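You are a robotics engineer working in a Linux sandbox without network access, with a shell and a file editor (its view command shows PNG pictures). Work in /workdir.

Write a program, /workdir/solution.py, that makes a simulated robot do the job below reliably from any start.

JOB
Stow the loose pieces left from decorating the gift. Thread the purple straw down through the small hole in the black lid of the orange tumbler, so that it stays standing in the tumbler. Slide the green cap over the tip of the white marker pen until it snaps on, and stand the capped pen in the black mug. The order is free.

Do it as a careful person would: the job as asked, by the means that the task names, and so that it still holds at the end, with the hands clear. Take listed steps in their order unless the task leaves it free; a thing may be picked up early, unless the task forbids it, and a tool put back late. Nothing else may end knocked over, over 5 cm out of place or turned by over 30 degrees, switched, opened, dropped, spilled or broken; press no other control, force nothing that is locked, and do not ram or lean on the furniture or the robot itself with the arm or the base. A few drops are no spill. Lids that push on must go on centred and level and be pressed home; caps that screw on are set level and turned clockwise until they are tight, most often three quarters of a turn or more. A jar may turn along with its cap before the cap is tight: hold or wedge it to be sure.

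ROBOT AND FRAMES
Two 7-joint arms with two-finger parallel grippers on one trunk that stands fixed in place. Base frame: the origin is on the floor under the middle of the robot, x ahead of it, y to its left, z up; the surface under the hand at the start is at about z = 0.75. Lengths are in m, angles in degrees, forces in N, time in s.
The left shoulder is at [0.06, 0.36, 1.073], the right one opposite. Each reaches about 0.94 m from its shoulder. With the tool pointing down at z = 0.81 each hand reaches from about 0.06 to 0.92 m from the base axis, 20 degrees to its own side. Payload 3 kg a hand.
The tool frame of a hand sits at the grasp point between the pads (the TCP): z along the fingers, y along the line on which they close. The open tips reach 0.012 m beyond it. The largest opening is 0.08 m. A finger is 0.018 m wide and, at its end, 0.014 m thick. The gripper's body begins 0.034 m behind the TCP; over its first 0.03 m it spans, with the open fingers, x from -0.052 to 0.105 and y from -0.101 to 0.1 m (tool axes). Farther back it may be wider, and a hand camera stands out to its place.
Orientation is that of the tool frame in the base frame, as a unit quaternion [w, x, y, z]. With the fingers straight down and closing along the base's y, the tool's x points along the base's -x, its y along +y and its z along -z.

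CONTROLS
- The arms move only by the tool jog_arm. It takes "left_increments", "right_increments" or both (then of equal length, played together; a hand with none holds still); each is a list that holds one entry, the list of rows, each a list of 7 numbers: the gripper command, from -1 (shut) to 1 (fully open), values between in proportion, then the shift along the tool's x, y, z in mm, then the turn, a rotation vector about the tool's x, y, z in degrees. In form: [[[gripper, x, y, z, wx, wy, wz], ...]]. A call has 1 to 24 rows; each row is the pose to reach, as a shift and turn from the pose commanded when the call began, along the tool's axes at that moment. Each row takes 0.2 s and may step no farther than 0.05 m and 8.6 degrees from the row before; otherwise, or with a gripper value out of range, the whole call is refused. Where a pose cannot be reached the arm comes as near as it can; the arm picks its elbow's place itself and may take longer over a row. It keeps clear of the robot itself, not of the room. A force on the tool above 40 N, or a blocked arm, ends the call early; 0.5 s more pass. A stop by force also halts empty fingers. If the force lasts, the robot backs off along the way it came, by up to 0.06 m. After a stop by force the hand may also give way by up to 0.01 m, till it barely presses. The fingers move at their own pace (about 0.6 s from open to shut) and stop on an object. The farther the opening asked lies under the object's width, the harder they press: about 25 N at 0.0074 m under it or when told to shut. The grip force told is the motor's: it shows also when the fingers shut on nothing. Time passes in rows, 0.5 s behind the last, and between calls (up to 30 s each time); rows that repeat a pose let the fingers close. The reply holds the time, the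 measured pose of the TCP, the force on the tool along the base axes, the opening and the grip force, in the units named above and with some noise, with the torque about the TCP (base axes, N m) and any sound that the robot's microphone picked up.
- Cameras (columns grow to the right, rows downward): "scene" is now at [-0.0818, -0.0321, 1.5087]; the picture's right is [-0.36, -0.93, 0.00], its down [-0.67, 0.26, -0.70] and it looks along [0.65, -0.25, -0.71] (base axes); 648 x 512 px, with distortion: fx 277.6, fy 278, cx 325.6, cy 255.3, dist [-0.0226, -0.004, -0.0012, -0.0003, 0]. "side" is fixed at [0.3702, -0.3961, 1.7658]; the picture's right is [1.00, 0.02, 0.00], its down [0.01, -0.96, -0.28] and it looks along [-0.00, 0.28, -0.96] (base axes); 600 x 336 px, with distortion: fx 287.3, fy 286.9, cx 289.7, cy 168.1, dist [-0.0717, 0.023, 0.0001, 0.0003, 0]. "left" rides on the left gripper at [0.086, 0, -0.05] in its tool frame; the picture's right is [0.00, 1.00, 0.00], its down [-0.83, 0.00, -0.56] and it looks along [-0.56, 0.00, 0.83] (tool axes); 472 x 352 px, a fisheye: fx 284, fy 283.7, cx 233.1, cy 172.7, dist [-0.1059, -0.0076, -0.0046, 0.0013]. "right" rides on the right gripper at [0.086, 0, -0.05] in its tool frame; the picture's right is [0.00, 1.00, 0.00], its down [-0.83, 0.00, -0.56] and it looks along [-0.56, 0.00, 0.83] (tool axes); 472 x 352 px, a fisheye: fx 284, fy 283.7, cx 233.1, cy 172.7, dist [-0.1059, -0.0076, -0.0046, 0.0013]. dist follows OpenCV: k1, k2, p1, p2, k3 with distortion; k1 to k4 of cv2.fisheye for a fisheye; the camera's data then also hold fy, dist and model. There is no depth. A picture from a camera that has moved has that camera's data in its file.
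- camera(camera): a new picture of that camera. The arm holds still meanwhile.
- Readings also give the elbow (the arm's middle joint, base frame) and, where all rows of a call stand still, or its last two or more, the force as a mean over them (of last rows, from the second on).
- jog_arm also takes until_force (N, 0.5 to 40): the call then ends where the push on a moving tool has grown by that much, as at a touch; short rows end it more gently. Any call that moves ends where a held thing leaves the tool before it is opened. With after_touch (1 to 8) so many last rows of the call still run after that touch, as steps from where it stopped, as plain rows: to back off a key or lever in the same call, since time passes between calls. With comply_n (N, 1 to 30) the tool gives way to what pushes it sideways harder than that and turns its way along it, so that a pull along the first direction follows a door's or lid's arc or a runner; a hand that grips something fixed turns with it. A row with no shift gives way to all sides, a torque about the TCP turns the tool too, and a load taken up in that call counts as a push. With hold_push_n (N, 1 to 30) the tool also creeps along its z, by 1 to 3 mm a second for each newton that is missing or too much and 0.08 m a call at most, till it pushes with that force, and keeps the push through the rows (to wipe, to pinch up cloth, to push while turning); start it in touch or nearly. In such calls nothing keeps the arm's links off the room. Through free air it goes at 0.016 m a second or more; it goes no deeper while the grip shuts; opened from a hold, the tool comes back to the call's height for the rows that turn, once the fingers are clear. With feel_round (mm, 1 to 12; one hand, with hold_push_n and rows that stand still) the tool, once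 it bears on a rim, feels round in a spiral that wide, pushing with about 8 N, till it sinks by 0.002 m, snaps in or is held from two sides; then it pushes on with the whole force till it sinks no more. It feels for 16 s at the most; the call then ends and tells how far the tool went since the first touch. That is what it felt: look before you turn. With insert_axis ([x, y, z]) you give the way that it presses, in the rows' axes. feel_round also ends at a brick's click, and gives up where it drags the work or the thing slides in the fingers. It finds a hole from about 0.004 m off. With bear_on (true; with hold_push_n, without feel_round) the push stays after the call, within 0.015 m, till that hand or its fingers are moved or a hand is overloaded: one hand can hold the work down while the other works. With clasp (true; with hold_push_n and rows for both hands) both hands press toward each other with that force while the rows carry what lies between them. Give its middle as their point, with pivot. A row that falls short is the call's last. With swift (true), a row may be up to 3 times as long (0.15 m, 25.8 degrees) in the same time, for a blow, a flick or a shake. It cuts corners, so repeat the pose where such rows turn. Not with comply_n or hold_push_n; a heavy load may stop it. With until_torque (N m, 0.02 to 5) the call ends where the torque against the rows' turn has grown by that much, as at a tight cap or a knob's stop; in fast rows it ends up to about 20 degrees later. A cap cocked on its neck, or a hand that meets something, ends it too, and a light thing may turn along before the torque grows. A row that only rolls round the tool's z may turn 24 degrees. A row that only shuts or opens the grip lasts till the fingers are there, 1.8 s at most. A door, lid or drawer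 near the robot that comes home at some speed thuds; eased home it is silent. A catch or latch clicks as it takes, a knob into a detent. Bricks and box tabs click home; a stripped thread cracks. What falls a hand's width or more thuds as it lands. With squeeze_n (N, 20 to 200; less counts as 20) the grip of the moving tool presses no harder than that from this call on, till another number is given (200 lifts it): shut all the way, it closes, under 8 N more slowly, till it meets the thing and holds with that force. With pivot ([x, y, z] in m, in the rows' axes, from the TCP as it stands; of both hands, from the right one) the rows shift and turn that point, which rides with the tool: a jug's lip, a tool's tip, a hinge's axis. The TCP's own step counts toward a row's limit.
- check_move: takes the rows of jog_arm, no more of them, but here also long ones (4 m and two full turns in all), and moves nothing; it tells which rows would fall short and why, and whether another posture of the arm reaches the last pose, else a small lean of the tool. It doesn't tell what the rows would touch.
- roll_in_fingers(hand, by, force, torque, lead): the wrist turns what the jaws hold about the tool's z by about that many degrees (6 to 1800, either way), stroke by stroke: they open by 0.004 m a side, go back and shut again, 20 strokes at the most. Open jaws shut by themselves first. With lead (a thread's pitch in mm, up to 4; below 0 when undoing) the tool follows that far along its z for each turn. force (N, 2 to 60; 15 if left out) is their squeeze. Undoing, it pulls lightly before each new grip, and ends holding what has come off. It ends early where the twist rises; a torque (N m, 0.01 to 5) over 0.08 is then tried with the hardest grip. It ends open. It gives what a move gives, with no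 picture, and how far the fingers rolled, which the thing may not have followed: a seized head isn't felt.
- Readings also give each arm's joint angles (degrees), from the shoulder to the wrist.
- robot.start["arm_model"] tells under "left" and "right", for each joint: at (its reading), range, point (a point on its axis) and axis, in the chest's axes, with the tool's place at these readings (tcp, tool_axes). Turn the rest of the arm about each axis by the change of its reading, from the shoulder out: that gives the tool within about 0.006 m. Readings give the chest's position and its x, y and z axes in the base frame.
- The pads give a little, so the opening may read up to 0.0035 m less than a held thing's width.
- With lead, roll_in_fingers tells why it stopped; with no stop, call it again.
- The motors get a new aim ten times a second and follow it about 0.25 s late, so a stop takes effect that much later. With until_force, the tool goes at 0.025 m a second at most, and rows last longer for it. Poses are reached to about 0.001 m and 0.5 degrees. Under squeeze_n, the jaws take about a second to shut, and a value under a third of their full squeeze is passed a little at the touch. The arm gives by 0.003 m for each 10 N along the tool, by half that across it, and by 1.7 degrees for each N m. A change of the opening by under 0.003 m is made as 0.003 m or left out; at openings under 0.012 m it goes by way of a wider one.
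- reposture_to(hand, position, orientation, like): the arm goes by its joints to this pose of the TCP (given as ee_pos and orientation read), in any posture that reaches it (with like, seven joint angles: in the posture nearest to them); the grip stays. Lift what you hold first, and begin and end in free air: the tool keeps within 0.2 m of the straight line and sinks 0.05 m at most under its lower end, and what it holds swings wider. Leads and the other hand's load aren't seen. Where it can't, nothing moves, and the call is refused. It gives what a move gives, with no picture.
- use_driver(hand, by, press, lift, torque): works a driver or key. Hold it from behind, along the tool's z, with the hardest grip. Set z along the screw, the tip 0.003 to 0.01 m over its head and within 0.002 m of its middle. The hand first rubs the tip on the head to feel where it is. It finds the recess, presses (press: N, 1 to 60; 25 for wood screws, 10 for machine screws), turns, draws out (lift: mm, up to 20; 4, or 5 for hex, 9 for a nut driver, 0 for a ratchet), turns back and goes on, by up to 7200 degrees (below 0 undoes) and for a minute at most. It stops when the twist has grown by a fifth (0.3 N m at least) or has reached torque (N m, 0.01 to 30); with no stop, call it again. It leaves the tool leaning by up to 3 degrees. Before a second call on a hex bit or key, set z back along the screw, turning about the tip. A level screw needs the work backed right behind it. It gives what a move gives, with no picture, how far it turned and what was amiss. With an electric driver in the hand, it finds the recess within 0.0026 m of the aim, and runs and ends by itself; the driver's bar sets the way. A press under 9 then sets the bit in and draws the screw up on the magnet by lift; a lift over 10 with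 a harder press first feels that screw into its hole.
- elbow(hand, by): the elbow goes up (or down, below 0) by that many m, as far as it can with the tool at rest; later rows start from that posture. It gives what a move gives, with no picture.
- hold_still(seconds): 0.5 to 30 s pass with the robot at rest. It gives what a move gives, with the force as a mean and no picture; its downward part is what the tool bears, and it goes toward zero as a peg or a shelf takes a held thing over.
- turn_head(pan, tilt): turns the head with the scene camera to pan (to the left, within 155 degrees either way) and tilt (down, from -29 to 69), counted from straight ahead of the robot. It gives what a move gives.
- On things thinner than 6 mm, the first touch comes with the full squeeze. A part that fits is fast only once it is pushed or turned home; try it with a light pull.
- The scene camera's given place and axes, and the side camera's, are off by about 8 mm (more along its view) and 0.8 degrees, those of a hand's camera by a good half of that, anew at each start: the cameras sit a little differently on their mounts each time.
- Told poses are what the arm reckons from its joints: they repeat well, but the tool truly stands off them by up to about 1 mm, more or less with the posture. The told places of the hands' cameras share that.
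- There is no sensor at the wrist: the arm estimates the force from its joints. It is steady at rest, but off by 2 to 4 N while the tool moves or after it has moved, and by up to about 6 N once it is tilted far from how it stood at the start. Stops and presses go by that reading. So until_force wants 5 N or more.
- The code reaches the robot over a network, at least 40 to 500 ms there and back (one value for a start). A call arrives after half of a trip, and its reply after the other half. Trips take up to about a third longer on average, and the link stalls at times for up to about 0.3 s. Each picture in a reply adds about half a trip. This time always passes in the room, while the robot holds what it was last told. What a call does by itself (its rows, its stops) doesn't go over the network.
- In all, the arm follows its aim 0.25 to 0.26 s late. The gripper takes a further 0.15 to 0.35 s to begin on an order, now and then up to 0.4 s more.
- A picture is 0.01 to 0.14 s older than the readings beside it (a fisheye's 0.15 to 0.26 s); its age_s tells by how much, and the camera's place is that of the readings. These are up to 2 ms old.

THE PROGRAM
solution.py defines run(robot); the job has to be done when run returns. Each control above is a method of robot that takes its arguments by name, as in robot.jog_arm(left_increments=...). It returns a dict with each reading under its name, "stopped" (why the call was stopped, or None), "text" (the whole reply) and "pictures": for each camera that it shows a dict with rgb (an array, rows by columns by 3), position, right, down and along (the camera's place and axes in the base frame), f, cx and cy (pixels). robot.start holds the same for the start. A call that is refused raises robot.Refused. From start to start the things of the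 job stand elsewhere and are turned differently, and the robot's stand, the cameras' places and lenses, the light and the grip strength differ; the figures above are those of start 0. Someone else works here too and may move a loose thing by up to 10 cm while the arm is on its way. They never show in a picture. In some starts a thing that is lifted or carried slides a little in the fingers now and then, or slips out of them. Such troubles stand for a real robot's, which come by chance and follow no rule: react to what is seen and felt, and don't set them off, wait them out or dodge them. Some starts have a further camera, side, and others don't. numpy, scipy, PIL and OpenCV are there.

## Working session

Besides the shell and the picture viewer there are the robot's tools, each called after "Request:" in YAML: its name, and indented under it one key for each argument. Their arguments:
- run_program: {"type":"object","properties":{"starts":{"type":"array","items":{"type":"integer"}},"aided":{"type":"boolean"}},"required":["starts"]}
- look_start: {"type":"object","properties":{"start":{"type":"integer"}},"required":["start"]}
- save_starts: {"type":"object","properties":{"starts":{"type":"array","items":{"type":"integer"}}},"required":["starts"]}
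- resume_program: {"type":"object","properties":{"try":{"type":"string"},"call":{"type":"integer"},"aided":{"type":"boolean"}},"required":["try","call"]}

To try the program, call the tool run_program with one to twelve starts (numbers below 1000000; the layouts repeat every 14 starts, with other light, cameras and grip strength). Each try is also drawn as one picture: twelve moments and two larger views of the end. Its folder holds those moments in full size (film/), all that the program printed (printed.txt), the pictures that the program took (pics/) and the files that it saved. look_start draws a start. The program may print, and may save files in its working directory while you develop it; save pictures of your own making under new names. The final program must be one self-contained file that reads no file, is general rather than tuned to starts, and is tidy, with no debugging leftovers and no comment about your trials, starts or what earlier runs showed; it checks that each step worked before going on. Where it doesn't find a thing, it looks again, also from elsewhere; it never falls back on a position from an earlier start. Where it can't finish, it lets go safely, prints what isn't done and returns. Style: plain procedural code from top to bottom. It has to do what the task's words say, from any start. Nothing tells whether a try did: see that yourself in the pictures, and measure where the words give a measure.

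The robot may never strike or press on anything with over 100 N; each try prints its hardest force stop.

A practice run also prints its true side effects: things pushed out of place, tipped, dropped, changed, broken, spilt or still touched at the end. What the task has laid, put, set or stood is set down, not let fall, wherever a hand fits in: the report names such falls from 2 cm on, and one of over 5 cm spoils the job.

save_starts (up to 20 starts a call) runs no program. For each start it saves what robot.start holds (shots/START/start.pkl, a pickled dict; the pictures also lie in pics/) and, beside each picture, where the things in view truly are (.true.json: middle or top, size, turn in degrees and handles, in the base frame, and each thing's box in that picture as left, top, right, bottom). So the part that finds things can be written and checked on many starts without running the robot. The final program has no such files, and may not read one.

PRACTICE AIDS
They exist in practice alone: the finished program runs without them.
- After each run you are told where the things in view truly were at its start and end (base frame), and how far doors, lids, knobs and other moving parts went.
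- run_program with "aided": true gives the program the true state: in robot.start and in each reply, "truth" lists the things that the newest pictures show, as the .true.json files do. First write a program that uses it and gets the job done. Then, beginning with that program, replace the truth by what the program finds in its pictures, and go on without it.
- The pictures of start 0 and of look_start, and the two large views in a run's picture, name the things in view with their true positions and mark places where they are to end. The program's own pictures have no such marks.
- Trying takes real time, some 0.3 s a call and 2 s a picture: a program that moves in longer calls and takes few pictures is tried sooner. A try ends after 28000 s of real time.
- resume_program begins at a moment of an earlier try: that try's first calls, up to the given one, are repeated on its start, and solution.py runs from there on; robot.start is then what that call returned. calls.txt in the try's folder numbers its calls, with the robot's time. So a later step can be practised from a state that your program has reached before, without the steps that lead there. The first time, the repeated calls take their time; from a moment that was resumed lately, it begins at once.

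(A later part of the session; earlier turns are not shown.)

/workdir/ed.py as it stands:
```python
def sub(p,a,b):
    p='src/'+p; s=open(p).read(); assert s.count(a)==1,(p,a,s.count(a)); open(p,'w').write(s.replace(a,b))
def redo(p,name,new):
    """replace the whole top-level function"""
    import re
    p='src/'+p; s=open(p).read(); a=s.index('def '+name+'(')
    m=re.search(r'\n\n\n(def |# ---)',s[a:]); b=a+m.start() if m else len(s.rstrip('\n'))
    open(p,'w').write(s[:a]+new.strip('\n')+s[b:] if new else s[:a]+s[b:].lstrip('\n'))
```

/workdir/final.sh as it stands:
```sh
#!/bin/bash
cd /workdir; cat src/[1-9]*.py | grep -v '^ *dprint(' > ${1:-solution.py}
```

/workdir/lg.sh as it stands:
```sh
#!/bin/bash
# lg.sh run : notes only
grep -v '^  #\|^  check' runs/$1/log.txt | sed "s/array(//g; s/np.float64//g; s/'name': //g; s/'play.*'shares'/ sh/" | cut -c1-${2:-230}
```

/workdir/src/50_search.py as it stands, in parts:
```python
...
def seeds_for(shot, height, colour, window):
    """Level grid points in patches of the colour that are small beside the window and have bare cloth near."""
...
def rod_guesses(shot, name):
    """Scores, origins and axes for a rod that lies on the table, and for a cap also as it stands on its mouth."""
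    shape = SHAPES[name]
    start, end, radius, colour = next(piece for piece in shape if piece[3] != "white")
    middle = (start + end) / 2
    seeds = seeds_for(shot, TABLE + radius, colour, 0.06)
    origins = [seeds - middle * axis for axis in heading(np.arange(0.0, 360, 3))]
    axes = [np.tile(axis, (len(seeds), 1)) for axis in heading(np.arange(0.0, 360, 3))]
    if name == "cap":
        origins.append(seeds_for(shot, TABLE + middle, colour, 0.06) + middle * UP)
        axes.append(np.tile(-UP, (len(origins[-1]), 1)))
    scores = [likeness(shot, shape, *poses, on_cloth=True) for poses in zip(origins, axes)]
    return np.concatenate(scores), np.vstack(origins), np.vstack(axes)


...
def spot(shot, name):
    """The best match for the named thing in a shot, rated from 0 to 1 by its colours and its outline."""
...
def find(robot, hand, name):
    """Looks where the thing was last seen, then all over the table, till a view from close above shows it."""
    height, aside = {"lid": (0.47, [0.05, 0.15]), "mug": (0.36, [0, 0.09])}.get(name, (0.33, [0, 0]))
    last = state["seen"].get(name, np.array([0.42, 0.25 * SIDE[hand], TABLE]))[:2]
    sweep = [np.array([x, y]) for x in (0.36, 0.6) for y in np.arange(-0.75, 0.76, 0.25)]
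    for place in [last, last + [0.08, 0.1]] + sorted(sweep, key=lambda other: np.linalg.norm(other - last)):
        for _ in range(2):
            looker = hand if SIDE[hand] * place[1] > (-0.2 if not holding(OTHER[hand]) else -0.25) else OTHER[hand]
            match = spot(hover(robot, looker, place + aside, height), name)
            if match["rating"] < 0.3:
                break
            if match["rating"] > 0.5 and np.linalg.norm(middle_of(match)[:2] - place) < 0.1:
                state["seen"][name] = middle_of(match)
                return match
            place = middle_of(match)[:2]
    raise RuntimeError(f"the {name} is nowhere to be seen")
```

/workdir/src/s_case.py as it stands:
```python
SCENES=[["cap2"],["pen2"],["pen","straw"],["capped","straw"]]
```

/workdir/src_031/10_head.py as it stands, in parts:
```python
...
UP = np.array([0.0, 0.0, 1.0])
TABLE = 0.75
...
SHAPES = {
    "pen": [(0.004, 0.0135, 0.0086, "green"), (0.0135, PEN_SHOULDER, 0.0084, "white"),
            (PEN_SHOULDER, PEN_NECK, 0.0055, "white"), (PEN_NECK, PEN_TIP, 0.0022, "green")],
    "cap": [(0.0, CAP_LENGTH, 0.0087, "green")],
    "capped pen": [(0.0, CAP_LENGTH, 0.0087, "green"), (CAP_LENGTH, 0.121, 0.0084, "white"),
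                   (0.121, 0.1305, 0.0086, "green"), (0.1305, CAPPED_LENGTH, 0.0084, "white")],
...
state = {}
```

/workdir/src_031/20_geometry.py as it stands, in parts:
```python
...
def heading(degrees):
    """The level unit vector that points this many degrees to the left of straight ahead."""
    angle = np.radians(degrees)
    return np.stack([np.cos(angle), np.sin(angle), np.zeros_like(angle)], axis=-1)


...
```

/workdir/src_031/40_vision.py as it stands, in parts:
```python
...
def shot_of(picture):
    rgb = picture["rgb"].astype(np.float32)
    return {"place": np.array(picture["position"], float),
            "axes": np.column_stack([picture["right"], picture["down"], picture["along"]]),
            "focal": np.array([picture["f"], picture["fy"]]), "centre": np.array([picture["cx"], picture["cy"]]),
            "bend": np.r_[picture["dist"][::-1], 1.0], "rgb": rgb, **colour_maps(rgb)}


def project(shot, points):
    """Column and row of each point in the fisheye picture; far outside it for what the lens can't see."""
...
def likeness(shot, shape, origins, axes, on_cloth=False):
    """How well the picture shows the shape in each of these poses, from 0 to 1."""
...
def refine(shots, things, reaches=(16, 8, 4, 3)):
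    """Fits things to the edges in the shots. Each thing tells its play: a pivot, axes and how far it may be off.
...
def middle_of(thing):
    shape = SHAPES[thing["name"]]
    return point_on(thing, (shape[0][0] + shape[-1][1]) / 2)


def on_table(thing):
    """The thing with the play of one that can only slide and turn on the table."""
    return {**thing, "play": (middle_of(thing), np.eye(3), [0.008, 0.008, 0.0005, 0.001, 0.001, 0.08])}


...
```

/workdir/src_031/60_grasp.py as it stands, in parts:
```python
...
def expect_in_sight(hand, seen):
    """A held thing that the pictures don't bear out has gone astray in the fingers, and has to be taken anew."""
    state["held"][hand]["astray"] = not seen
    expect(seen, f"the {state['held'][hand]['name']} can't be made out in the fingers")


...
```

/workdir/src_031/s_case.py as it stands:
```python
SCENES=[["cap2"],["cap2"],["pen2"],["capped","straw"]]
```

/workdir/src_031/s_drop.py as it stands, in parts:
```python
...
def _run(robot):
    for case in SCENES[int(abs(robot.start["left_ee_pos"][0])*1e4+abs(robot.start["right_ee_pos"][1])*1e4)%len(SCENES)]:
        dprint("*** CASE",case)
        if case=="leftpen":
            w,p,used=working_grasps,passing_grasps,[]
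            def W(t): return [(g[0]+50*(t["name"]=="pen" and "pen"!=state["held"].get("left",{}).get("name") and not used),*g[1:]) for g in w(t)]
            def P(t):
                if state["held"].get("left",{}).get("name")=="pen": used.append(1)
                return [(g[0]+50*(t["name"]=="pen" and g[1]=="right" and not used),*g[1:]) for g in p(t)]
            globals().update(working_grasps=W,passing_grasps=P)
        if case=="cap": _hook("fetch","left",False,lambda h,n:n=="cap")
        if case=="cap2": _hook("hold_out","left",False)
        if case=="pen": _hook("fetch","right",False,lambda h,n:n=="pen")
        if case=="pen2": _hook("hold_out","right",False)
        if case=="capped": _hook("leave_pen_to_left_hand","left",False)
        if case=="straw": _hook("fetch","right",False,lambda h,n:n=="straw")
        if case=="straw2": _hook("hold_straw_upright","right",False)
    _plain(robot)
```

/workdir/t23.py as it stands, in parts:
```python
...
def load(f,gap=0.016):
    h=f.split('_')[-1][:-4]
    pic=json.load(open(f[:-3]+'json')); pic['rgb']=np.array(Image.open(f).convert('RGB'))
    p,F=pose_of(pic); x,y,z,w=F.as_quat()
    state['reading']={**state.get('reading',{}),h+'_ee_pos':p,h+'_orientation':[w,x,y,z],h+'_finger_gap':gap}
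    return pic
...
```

```bash
cd /workdir && grep "camera\|LET GO" runs/033_start3/log.txt | sed -n 16,30p | cut -c1-200; grep "camera\|LET GO" runs/033_start10/log.txt | sed -n 9,18p | cut -c1-200; ls runs/033_start3/pics/*.png | xargs -n1 basename | sed -n 22,40p | tr '\n' ' '
```

```text
  #45 camera right idx 47 [('traw', [0.477, -0.378, 0.754], 135.0, 0), (' pen', [0.429, 0.167, 0.963], -64.0, 45), (' cap', [0.428, 0.221, 1.017], -147.0, 45)]
*** LET GO left [0.4299 0.21   1.0057]
  #57 camera left idx 59 [('traw', [0.477, -0.378, 0.754], 135.0, 0), (' pen', [0.43, 0.17, 0.809], -105.0, 0), (' cap', [0.43, 0.17, 0.861], -170.0, 0)]
  #63 camera left idx 65 [('traw', [0.477, -0.378, 0.754], 135.0, 0), (' pen', [0.43, 0.17, 0.809], -105.0, 0)]
  #65 camera right idx 67 [('traw', [0.477, -0.378, 0.754], 135.0, 0), (' pen', [0.43, 0.17, 0.809], -105.0, 0), (' cap', [0.43, 0.17, 0.861], -170.0, 0)]
  #67 camera left idx 69 [('traw', [0.477, -0.378, 0.754], 135.0, 0), (' pen', [0.43, 0.17, 0.809], -105.0, 0), (' cap', [0.43, 0.17, 0.861], -170.0, 0)]
  #69 camera right idx 71 [('traw', [0.477, -0.378, 0.754], 135.0, 0), (' pen', [0.43, 0.17, 0.809], -105.0, 0), (' cap', [0.43, 0.17, 0.861], -170.0, 0)]
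  #72 camera left idx 74 [('traw', [0.477, -0.378, 0.754], 135.0, 0), (' pen', [0.43, 0.17, 0.809], -105.0, 0), (' cap', [0.43, 0.17, 0.861], -170.0, 0)]
  #74 camera left idx 76 [('traw', [0.477, -0.378, 0.754], 135.0, 0), (' pen', [0.43, 0.17, 0.809], -105.0, 0), (' cap', [0.43, 0.17, 0.861], -170.0, 0)]
  #76 camera left idx 78 [('traw', [0.477, -0.378, 0.754], 135.0, 0), (' pen', [0.43, 0.17, 0.809], -105.0, 0), (' cap', [0.43, 0.17, 0.861], -170.0, 0)]
  #78 camera left idx 80 [('traw', [0.477, -0.378, 0.754], 135.0, 0), (' pen', [0.43, 0.17, 0.809], -105.0, 0), (' cap', [0.43, 0.17, 0.861], -170.0, 0)]
  #80 camera left idx 82 [('traw', [0.477, -0.378, 0.754], 135.0, 0), (' pen', [0.43, 0.17, 0.809], -105.0, 0), (' cap', [0.43, 0.17, 0.861], -170.0, 0)]
  #82 camera left idx 84 [('traw', [0.477, -0.378, 0.754], 135.0, 0), (' pen', [0.43, 0.17, 0.809], -105.0, 0), (' cap', [0.43, 0.17, 0.861], -170.0, 0)]
  #84 camera left idx 86 [('traw', [0.477, -0.378, 0.754], 135.0, 0), (' pen', [0.43, 0.17, 0.809], -105.0, 0), (' cap', [0.43, 0.17, 0.861], -170.0, 0)]
  #86 camera left idx 88 [('traw', [0.477, -0.378, 0.754], 135.0, 0), (' pen', [0.43, 0.17, 0.809], -105.0, 0), (' cap', [0.43, 0.17, 0.861], -170.0, 0)]
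  #25 camera right idx 26 [('traw', [0.503, -0.404, 0.754], -30.0, 0), (' pen', [0.449, 0.179, 0.758], 1.0, 90), (' cap', [0.501, 0.479, 0.976], -90.0, 0)]
  #28 camera right idx 30 [('traw', [0.503, -0.404, 0.754], -30.0, 0), (' pen', [0.449, 0.179, 0.758], 1.0, 90), (' cap', [0.501, 0.478, 0.976], -90.0, 0)]
  #44 camera left idx 47 [('traw', [0.503, -0.404, 0.754], -30.0, 0), (' pen', [0.409, 0.299, 0.758], 1.0, 90), (' cap', [0.403, 0.301, 0.985], -90.0, 24)]
  #48 camera right idx 53 [('traw', [0.503, -0.404, 0.754], -30.0, 0), (' pen', [0.409, 0.299, 0.758], 1.0, 90), (' cap', [0.501, 0.573, 0.976], -90.0, 0)]
*** LET GO right [0.4091 0.2756 0.99  ]
  #58 camera left idx 63 [('traw', [0.503, -0.404, 0.754], -30.0, 0), (' pen', [0.121, 0.73, 0.008], -159.0, 90), (' cap', [0.402, 0.298, 0.985], -90.0, 24)]
  #60 camera left idx 65 [('traw', [0.503, -0.404, 0.754], -30.0, 0), (' pen', [0.121, 0.73, 0.008], -159.0, 90), (' cap', [0.483, 0.398, 0.984], -90.0, 24)]
  #62 camera left idx 67 [('traw', [0.503, -0.404, 0.754], -30.0, 0), (' pen', [0.121, 0.73, 0.008], -159.0, 90), (' cap', [0.353, 0.25, 0.985], -90.0, 24)]
  #64 camera left idx 69 [('traw', [0.503, -0.404, 0.754], -30.0, 0), (' pen', [0.121, 0.73, 0.008], -159.0, 90), (' cap', [0.509, 0.25, 1.005], -90.0, 7)]
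  #66 camera left idx 71 [('traw', [0.503, -0.404, 0.754], -30.0, 0), (' pen', [0.121, 0.73, 0.008], -159.0, 90), (' cap', [0.353, 0.5, 0.985], -90.0, 24)]
084_left.png 087_right.png 089_left.png 091_right.png 096_left.png 098_left.png 100_left.png 102_left.png 105_left.png 107_left.png 110_left.png 112_left.png 115_left.png 117_left.png 120_left.png 123_right.png 127_left.png 130_right.png 132_right.png 
```

```bash
cd /workdir && python3 - <<'E'
from ed import *
sub('50_search.py','''    """Scores, origins and axes for a rod that lies on the table, and for a cap also as it stands on its mouth."""''',
 '''    """Scores, origins and axes for a rod that lies on the table, and for the cap, on or off the pen, also upright."""''')
sub('50_search.py','''    if name == "cap":
        origins.append(seeds_for(shot, TABLE + middle, colour, 0.06) + middle * UP)
''','''    if name in ("cap", "capped pen"):
        origins.append(seeds_for(shot, TABLE + shape[-1][1] - middle, colour, 0.06) + middle * UP)
''')
E
./final.sh /tmp/new.py; cat > t30.py <<'E'
import sys,glob,pickle,numpy as np
sys.path.insert(0,'/tmp'); import new as S
from multiprocessing import Pool
def one(f):
    out=[]
    try: calls=pickle.load(open(f,'rb'))
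    except Exception: return out
    for i,(n,kw,r) in enumerate(calls):
        if n!='camera' or not r.get('truth'): continue
        t={x['name']:x for x in r['truth']}
        if 'marker pen' not in t or 'marker cap' not in t: continue
        p,c=np.array(t['marker pen']['centre']),np.array(t['marker cap']['centre'])
        if abs(np.linalg.norm(p-c)-0.052)>0.004 or abs(t['marker pen']['tilt']-t['marker cap']['tilt'])>3 and abs(t['marker pen']['tilt']+t['marker cap']['tilt']-180)>3: continue
        lying=p[2]<0.762; standing=abs(p[2]-0.809)<0.002 and t['marker pen']['tilt']<3
        if not(lying or standing): continue
        h=kw['camera']
        if r[h+'_ee_pos'][2]<0.95: continue
        m=S.spot(S.shot_of(r['pictures'][h]),'capped pen')
        mid=p+(c-p)/0.052*0.0084
        out.append((f[5:-10],i,'lying' if lying else 'standing',round(float(m['rating']),2),None if not m['rating'] else (bool(m['axis'][2]<-0.9),round(float(np.linalg.norm(S.middle_of(m)-mid)),3)),round(float(np.linalg.norm(np.array(r[h+'_ee_pos'])[:2]-mid[:2])),2)))
        if len(out)>=12: break
    return out
with Pool(8) as P:
    for o in P.map(one,sorted(glob.glob('runs/0[123]*/calls.pkl'))):
        if o: print(o[0][0],o[0][2],[x[3:] for x in o])
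E
timeout 550 python3 t30.py
```

```text
multiprocessing.pool.RemoteTraceback: 
"""
Traceback (most recent call last):
  File "/workdir/t30.py", line 17, in one
    if r[h+'_ee_pos'][2]<0.95: continue
       ~^^^^^^^^^^^^^
KeyError: 'left_ee_pos'
"""

The above exception was the direct cause of the following exception:

Traceback (most recent call last):
  File "/workdir/t30.py", line 24, in <module>
    for o in P.map(one,sorted(glob.glob('runs/0[123]*/calls.pkl'))):
             ~~~~~^^^^^^^^^^^^^^^^^^^^^^^^^^^^^^^^^^^^^^^^^^^^^^^^^
KeyError: 'left_ee_pos'
```

```bash
cd /workdir && sed -i "s/r\[h+'_ee_pos'\]/r['pictures'][h]['position']/g; s/\[2\]<0.95/[2]<1.02/" t30.py && timeout 550 python3 t30.py
```

```text
012_start2 lying [(0.0, None, 0.12), (0.76, (False, 0.007), 0.08), (0.88, (False, 0.008), 0.33), (0.9, (False, 0.005), 0.04), (0.87, (False, 0.007), 0.06)]
012_start4 lying [(0.66, (False, 0.003), 0.2), (0.94, (False, 0.003), 0.07), (0.0, None, 0.36), (0.6, (False, 0.002), 0.06), (0.97, (False, 0.002), 0.06)]
016_start3 lying [(0.0, None, 0.12), (0.0, None, 0.74), (0.98, (False, 0.005), 0.06), (0.82, (False, 0.004), 0.44), (0.52, (False, 0.004), 0.09), (0.92, (False, 0.004), 0.06), (0.9, (False, 0.006), 0.06), (0.84, (False, 0.006), 0.06)]
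017_start7 lying [(0.19, (False, 0.412), 0.04)]
018_start0 lying [(0.0, None, 0.12), (0.97, (False, 0.006), 0.1), (0.87, (False, 0.003), 0.34), (0.54, (False, 0.007), 0.13), (0.74, (False, 0.004), 0.01), (0.86, (False, 0.004), 0.06)]
033_start0 lying [(0.0, None, 0.1), (0.97, (False, 0.006), 0.04), (0.88, (False, 0.002), 0.42), (0.57, (False, 0.008), 0.06), (0.97, (False, 0.004), 0.1), (0.85, (False, 0.007), 0.06)]
033_start3 standing [(0.67, (True, 0.004), 0.16), (0.0, None, 0.67), (0.2, (True, 0.005), 0.08), (0.24, (True, 0.004), 0.38), (0.22, (True, 0.005), 0.15), (0.15, (True, 0.004), 0.01), (0.17, (True, 0.004), 0.08), (0.64, (True, 0.004), 0.18), (0.18, (True, 0.003), 0.08), (0.09, (False, 0.083), 0.15), (0.0, None, 0.33), (0.28, (True, 0.004), 0.17)]
```

```bash
cd /workdir && cat > t31.py <<'E'
import sys,glob,pickle,numpy as np,cv2
sys.path.insert(0,'/tmp'); import new as S
calls=pickle.load(open('runs/033_start3/calls.pkl','rb'))
tiles=[]
for i in (59,69,71,74,76,78,80,82):
    n,kw,r=calls[i]; h=kw['camera']; shot=S.shot_of(r['pictures'][h])
    sc,o,a=S.rod_guesses(shot,'capped pen'); up=a[:,2]<-0.9
    if not up.any(): print(i,'none'); continue
    k=np.flatnonzero(up)[sc[up].argmax()]
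    th,=S.refine([shot],[S.on_table({'name':'capped pen','origin':o[k],'axis':a[k]})],(8,4,3))
    parts=[S.likeness(shot,[p],o[k:k+1],a[k:k+1],True)[0] for p in S.SHAPES['capped pen'][:3]]
    print(i,np.round(shot['place'],2),'score %.2f share %.2f'%(sc[k],th['shares'][0]),np.round(parts,2),'best lying %.2f'%sc[~up].max())
    c=S.project(shot,S.middle_of(th)).astype(int)
    im=np.pad(shot['rgb'].astype(np.uint8),((60,60),(60,60),(0,0)))[c[1]:c[1]+120,c[0]:c[0]+120]
    tiles.append(cv2.resize(im,(240,240),interpolation=cv2.INTER_CUBIC))
cv2.imwrite('v/m.png',np.vstack([np.hstack(tiles[:4]),np.hstack(tiles[4:8])])[...,::-1])
E
python3 t31.py
```

```text
59 [0.5  0.31 1.05] score 0.93 share 0.73 [1.   0.97 0.9 ] best lying 0.63
69 [0.36 0.2  1.22] score 0.31 share 0.65 [0.98 0.89 0.  ] best lying 0.18
71 [ 0.36 -0.2   1.22] score 0.32 share 0.75 [0.98 0.94 0.  ] best lying 0.28
74 [0.43 0.32 1.13] score 0.35 share 0.63 [0.97 0.85 0.07] best lying 0.29
76 [0.43 0.18 1.13] score 0.32 share 0.46 [0.75 0.   0.53] best lying 0.22
78 [0.43 0.25 1.08] score 0.30 share 0.59 [0.91 0.83 0.  ] best lying 0.24
80 [0.43 0.35 1.08] score 0.92 share 0.70 [1.   0.96 0.89] best lying 0.72
82 [0.43 0.25 1.08] score 0.30 share 0.59 [0.92 0.83 0.  ] best lying 0.23
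```

View /workdir/v/m.png

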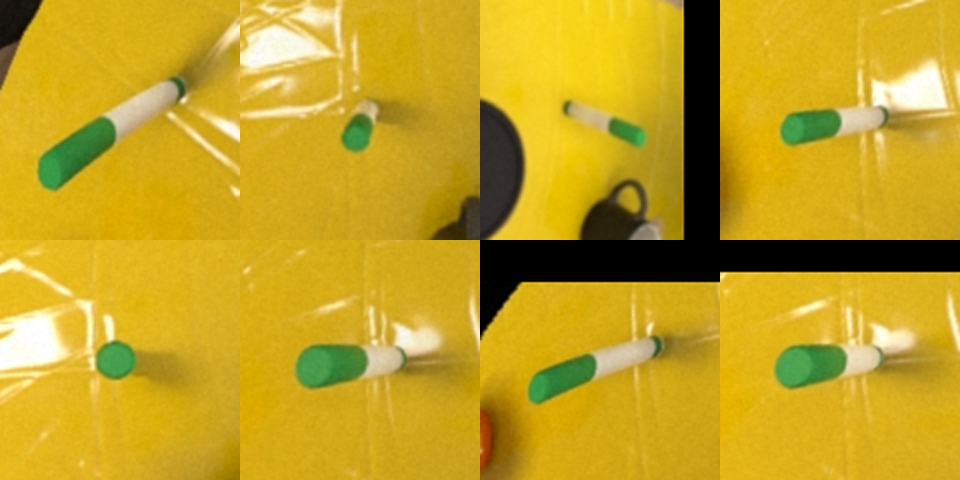

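```bash
cd /workdir && python3 - <<'E'
from ed import *
redo('50_search.py','rod_guesses','''def rod_guesses(shot, name):
    """Scores, origins and axes for a rod that lies on the table, and for the cap, on or off the pen, also upright."""
    shape = SHAPES[name]
    start, end, radius, colour = next(piece for piece in shape if piece[3] != "white")
    middle = (start + end) / 2
    seeds = seeds_for(shot, TABLE + radius, colour, 0.06)
    guesses = [(shape, seeds - middle * axis, np.tile(axis, (len(seeds), 1))) for axis in heading(np.arange(0, 360, 3))]
    if name in ("cap", "capped pen"):
        seeds = seeds_for(shot, TABLE + shape[-1][1] - middle, colour, 0.06)
        guesses.append((shape[:2], seeds + middle * UP, np.tile(-UP, (len(seeds), 1))))
    _, origins, axes = zip(*guesses)
    scores = [likeness(shot, *guess, on_cloth=True) for guess in guesses]
    return np.concatenate(scores), np.vstack(origins), np.vstack(axes)
''')
E
./final.sh /tmp/new.py; awk 'length>120{print FNR": "length}' /tmp/new.py; timeout 550 python3 t30.py; grep -n "def rod_guesses" -A18 /tmp/new.py
```

```text
012_start2 lying [(0.0, None, 0.12), (0.76, (False, 0.007), 0.08), (0.88, (False, 0.008), 0.33), (0.9, (False, 0.005), 0.04), (0.87, (False, 0.007), 0.06)]
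012_start4 lying [(0.66, (False, 0.003), 0.2), (0.94, (False, 0.003), 0.07), (0.0, None, 0.36), (0.6, (False, 0.002), 0.06), (0.97, (False, 0.002), 0.06)]
016_start3 lying [(0.03, (True, 0.072), 0.12), (0.04, (True, 0.507), 0.74), (0.98, (False, 0.005), 0.06), (0.82, (False, 0.004), 0.44), (0.52, (False, 0.004), 0.09), (0.92, (False, 0.004), 0.06), (0.9, (False, 0.006), 0.06), (0.84, (False, 0.006), 0.06)]
017_start7 lying [(0.19, (False, 0.412), 0.04)]
018_start0 lying [(0.03, (True, 0.06), 0.12), (0.97, (False, 0.006), 0.1), (0.87, (False, 0.003), 0.34), (0.54, (False, 0.007), 0.13), (0.74, (False, 0.004), 0.01), (0.86, (False, 0.004), 0.06)]
033_start0 lying [(0.0, None, 0.1), (0.97, (False, 0.006), 0.04), (0.88, (False, 0.002), 0.42), (0.57, (False, 0.008), 0.06), (0.97, (False, 0.004), 0.1), (0.85, (False, 0.007), 0.06)]
033_start3 standing [(0.71, (True, 0.004), 0.16), (0.04, (True, 0.427), 0.67), (0.6, (True, 0.005), 0.08), (0.71, (True, 0.004), 0.38), (0.56, (True, 0.005), 0.15), (0.0, None, 0.01), (0.5, (True, 0.004), 0.08), (0.69, (True, 0.004), 0.18), (0.5, (True, 0.003), 0.08), (0.14, (True, 0.002), 0.15), (0.0, None, 0.33), (0.51, (True, 0.004), 0.17)]
527:def rod_guesses(shot, name):
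528-    """Scores, origins and axes for a rod that lies on the table, and for the cap, on or off the pen, also upright."""
529-    shape = SHAPES[name]
530-    start, end, radius, colour = next(piece for piece in shape if piece[3] != "white")
531-    middle = (start + end) / 2
532-    seeds = seeds_for(shot, TABLE + radius, colour, 0.06)
533-    guesses = [(shape, seeds - middle * axis, np.tile(axis, (len(seeds), 1))) for axis in heading(np.arange(0, 360, 3))]
534-    if name in ("cap", "capped pen"):
535-        seeds = seeds_for(shot, TABLE + shape[-1][1] - middle, colour, 0.06)
536-        guesses.append((shape[:2], seeds + middle * UP, np.tile(-UP, (len(seeds), 1))))
537-    _, origins, axes = zip(*guesses)
538-    scores = [likeness(shot, *guess, on_cloth=True) for guess in guesses]
539-    return np.concatenate(scores), np.vstack(origins), np.vstack(axes)
540-
541-
542-def ring(shot, colour, centres, radius, drop=0.0):
543-    """The colour at 24 places round each centre."""
544-    return colour_at(shot, colour, centres[:, None] + radius * heading(np.arange(0.0, 360, 15)) - drop * UP)
545-
```

```bash
cd /workdir && python3 - <<'E'
from ed import *
sub('50_search.py','''    height, aside = {"lid": (0.47, [0.05, 0.15]), "mug": (0.36, [0, 0.09])}.get(name, (0.33, [0, 0]))
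''','''    height = {"lid": 0.47, "mug": 0.36}.get(name, 0.33)
    aside = {"lid": [0.05, 0.15], "mug": [0, 0.09], "capped pen": [0, 0.1]}.get(name, [0, 0])
''')
s=open('src/s_drop.py').read()
s=s.replace('''        if case=="straw": _hook''','''        if case=="stand":
            def L(robot,f=leave_pen_to_left_hand,done=[]):
                f(robot)
                if not done and state["capped"]:
                    done.append(1); expect_in_sight("left",False)
            globals()["leave_pen_to_left_hand"]=L
        if case=="straw": _hook''')
open('src/s_drop.py','w').write(s)
E
echo 'SCENES=[["stand"]]' > src/s_case.py && ./build.sh src/s_drop.py src/s_case.py
```

```text
(no output)
```

Request:
run_program:
  starts: [3,6,12]
  aided: true

```text
start 3: the program ran to its end; ended at 302 s after 154 calls; force stops 0; side effects: none; picture: runs/034_start3/film.png
truly, at the start (base frame, m): straw middle [0.477, -0.378, 0.754], turned 135.0 degrees; straw hole top [0.45, -0.05, 0.754], turned -100.0 degrees; marker pen middle [0.399, 0.179, 0.758], turned 1.0 degrees; mug top [0.567, 0.256, 0.757], turned -179.0 degrees; pouch of peanut butter cups middle [0.655, -0.225, 0.847], turned -112.0 degrees; tumbler lid middle [0.45, -0.05, 0.92], turned -90.0 degrees; mug middle [0.549, 0.255, 0.797], turned -179.0 degrees; candy corn plush toy middle [0.753, 0.192, 0.894]; marker cap middle [0.417, 0.21, 0.773], turned -90.0 degrees; black bath bomb box middle [0.748, 0.152, 0.804], turned -79.0 degrees; pouch of crispy chocolates middle [0.8, -0.315, 0.845], turned -102.0 degrees; halloween tumbler middle [0.45, -0.05, 0.836], turned -90.0 degrees; wooden gift tag middle [0.59, 0.375, 0.752], turned -82.0 degrees; navy box lid middle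 [0.856, 0.166, 0.862], turned -78.0 degrees; bath bomb box flap middle [0.773, 0.028, 0.803], turned to 0.0 degrees (shut 0.0, open 150.0); wooden gift tag middle [0.67, 0.4, 0.752], turned -140.0 degrees
truly, at the end (base frame, m): straw middle [0.45, -0.051, 0.869], turned -33.0 degrees; straw hole top [0.45, -0.05, 0.754], turned -100.0 degrees; marker pen middle [0.567, 0.255, 0.816], turned -117.0 degrees; mug top [0.567, 0.256, 0.757], turned -179.0 degrees; marker cap middle [0.567, 0.255, 0.868], turned 177.0 degrees; wooden gift tag middle [0.59, 0.375, 0.752], turned -82.0 degrees; mug middle [0.549, 0.255, 0.797], turned -179.0 degrees; pouch of peanut butter cups middle [0.655, -0.225, 0.847], turned -112.0 degrees; wooden gift tag middle [0.67, 0.4, 0.752], turned -140.0 degrees; wrapped peanut butter cup middle [0.664, -0.596, 0.762], turned 70.0 degrees; wrapped peanut butter cup middle [0.648, -0.637, 0.762], turned 110.0 degrees; candy bowl middle [0.68, -0.625, 0.781], turned -90.0 degrees; tumbler lid middle [0.45, -0.05, 0.92], turned -90.0 degrees; candy jar lid middle [0.8, -0.5, 0.862], turned -90.0 degrees; wrapped peanut butter cup middle [0.702, -0.6, 0.762], turned 30.0 degrees; wrapped peanut butter cup middle [0.683, -0.629, 0.762], turned -90.0 degrees
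truly, parts that move: bath bomb box flap turns from 0 (shut) to 150 (open) degrees: 0 at the start, 0 to 0 on the way, 0 at the end
Setback: the capped pen can't be made out in the fingers

start 6: the program ran to its end; ended at 329 s after 159 calls; force stops 0; side effects: none; picture: runs/034_start6/film.png
truly, at the start (base frame, m): straw middle [0.378, -0.274, 0.754], turned 35.0 degrees; straw hole top [0.4, 0.0, 0.754], turned -100.0 degrees; marker pen middle [0.349, 0.229, 0.758], turned 1.0 degrees; mug top [0.502, 0.318, 0.757], turned -139.0 degrees; tumbler lid middle [0.4, 0.0, 0.92], turned -90.0 degrees; mug middle [0.489, 0.306, 0.797], turned -139.0 degrees; pouch of peanut butter cups middle [0.605, -0.175, 0.847], turned -112.0 degrees; halloween tumbler middle [0.4, 0.0, 0.836], turned -90.0 degrees; marker cap middle [0.367, 0.26, 0.773], turned -90.0 degrees; candy corn plush toy middle [0.703, 0.242, 0.894]; wooden gift tag middle [0.54, 0.425, 0.752], turned -82.0 degrees; black bath bomb box middle [0.698, 0.202, 0.804], turned -79.0 degrees; wooden gift tag middle [0.62, 0.45, 0.752], turned -140.0 degrees; pouch of crispy chocolates middle [0.75, -0.265, 0.845], turned -102.0 degrees; navy box lid middle [0.806, 0.216, 0.862], turned -78.0 degrees; bath bomb box flap middle [0.723, 0.078, 0.803], turned to 0.0 degrees (shut 0.0, open 150.0)
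truly, at the end (base frame, m): straw middle [0.4, -0.001, 0.869], turned -61.0 degrees; straw hole top [0.4, 0.0, 0.754], turned -100.0 degrees; marker pen middle [0.501, 0.318, 0.816], turned 75.0 degrees; mug top [0.502, 0.318, 0.757], turned -139.0 degrees; marker cap middle [0.501, 0.318, 0.868], turned 30.0 degrees; mug middle [0.489, 0.306, 0.797], turned -139.0 degrees; wooden gift tag middle [0.54, 0.425, 0.752], turned -82.0 degrees; wooden gift tag middle [0.62, 0.45, 0.752], turned -140.0 degrees; wrapped peanut butter cup middle [0.614, -0.546, 0.762], turned 70.0 degrees; wrapped peanut butter cup middle [0.598, -0.587, 0.762], turned 110.0 degrees; candy bowl middle [0.63, -0.575, 0.781], turned -90.0 degrees; pouch of peanut butter cups middle [0.605, -0.175, 0.847], turned -112.0 degrees; wrapped peanut butter cup middle [0.633, -0.579, 0.762], turned -90.0 degrees; wrapped peanut butter cup middle [0.652, -0.55, 0.762], turned 30.0 degrees; candy jar lid middle [0.75, -0.45, 0.862], turned -90.0 degrees; wrapped peanut butter cup middle [0.641, -0.609, 0.762], turned -50.0 degrees
truly, parts that move: bath bomb box flap turns from 0 (shut) to 150 (open) degrees: 0 at the start, 0 to 0 on the way, 0 at the end
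Setback: the capped pen can't be made out in the fingers

start 12: the program ran to its end; ended at 285 s after 155 calls; force stops 0; side effects: none; picture: runs/034_start12/film.png
truly, at the start (base frame, m): straw middle [0.413, -0.474, 0.754], turned 89.0 degrees; straw hole top [0.45, -0.1, 0.754], turned -100.0 degrees; marker pen middle [0.399, 0.129, 0.758], turned 1.0 degrees; mug top [0.568, 0.169, 0.757], turned -76.0 degrees; tumbler lid middle [0.45, -0.1, 0.92], turned -90.0 degrees; mug middle [0.572, 0.152, 0.797], turned -76.0 degrees; pouch of peanut butter cups middle [0.655, -0.275, 0.847], turned -112.0 degrees; marker cap middle [0.417, 0.16, 0.773], turned -90.0 degrees; halloween tumbler middle [0.45, -0.1, 0.836], turned -90.0 degrees; black bath bomb box middle [0.748, 0.102, 0.804], turned -79.0 degrees; candy corn plush toy middle [0.753, 0.142, 0.894]; bath bomb box flap middle [0.773, -0.022, 0.803], turned to 0.0 degrees (shut 0.0, open 150.0); pouch of crispy chocolates middle [0.8, -0.365, 0.845], turned -102.0 degrees; wooden gift tag middle [0.59, 0.325, 0.752], turned -82.0 degrees; navy box lid middle [0.856, 0.116, 0.862], turned -78.0 degrees; candy jar lid middle [0.8, -0.55, 0.862], turned -90.0 degrees
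truly, at the end (base frame, m): straw middle [0.449, -0.1, 0.869], turned -53.0 degrees; straw hole top [0.45, -0.1, 0.754], turned -100.0 degrees; marker pen middle [0.57, 0.169, 0.816], turned -77.0 degrees; mug top [0.568, 0.169, 0.757], turned -76.0 degrees; wooden gift tag middle [0.59, 0.325, 0.752], turned -82.0 degrees; pouch of peanut butter cups middle [0.655, -0.275, 0.847], turned -112.0 degrees; marker cap middle [0.57, 0.169, 0.868], turned -119.0 degrees; tumbler lid middle [0.45, -0.1, 0.92], turned -90.0 degrees; wooden gift tag middle [0.67, 0.35, 0.752], turned -140.0 degrees; mug middle [0.572, 0.152, 0.797], turned -76.0 degrees; halloween tumbler middle [0.45, -0.1, 0.836], turned -90.0 degrees; boo basket middle [0.715, 0.61, 0.846], turned -87.0 degrees; pouch of crispy chocolates middle [0.8, -0.365, 0.845], turned -102.0 degrees; candy jar lid middle [0.8, -0.55, 0.862], turned -90.0 degrees; wrapped peanut butter cup middle [0.648, -0.687, 0.762], turned 110.0 degrees; candy bowl middle [0.68, -0.675, 0.781], turned -90.0 degrees
truly, parts that move: bath bomb box flap turns from 0 (shut) to 150 (open) degrees: 0 at the start, 0 to 0 on the way, 0 at the end
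Setback: the capped pen can't be made out in the fingers
```

```bash
cd /workdir && for s in 3 6 12; do ./lg.sh 034_start$s 130 | grep "^grasp\|^lay\|^Setback\|^closer" | sed -n 5,8p; done; ./final.sh && cp solution.py final_035.py && rm -rf src_035 && cp -r src src_035 && awk 'length>120{print FNR": "length}' solution.py; grep -n "dprint\|_tb\|pickle\|open(\|truth" solution.py; python3 -c "import solution"; diff final_031.py final_035.py | grep -c '^[<>]'
```

```text
Setback: the capped pen can't be made out in the fingers
lay {'capped pen', 'origin': [ 0.0009, -0.001 , -0.0106]), 'axis': [-0.0289, -0.0125,  0.9995]), 'astray': True} [0.3625 0.2    0.
grasp capped pen left 12 24 [0.3606 0.2    0.8755] 180.0 0.49194325668242 [2.5 2.3 2.2 2.  1.8 1.7 1.5 1.3 1.2 1.  0.8 0.7 0.5 0.7
closer [-0.0001  0.0009 -0.    ] [0.6904]
Setback: the capped pen can't be made out in the fingers
lay {'capped pen', 'origin': [-0.0018, -0.0007, -0.0097]), 'axis': [ 0.0014, -0.0043,  1.    ]), 'astray': True} [0.364  0.25   0.
grasp capped pen left 23 24 [0.3647 0.2493 0.8755] -14.999999999999996 2.597310779010804 [ 2.8  5.6  8.4  9.6  8.1  9.9 11.3 11.1 
closer [ 0.0029  0.0011 -0.    ] [0.5182]
Setback: the capped pen can't be made out in the fingers
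lay {'capped pen', 'origin': [-0.0007, -0.0014, -0.0098]), 'axis': [-0.0276, -0.0055,  0.9996]), 'astray': True} [0.409  0.25   0.
grasp capped pen left 12 24 [0.4073 0.2482 0.8755] 180.0 0.08593375739443891 [5.1 1.9 1.8 5.8 1.4 5.5 5.3 3.9 0.8 0.6 0.4 0.3 0.1 
closer [-0.0001  0.0004 -0.    ] [0.6488]
31
```

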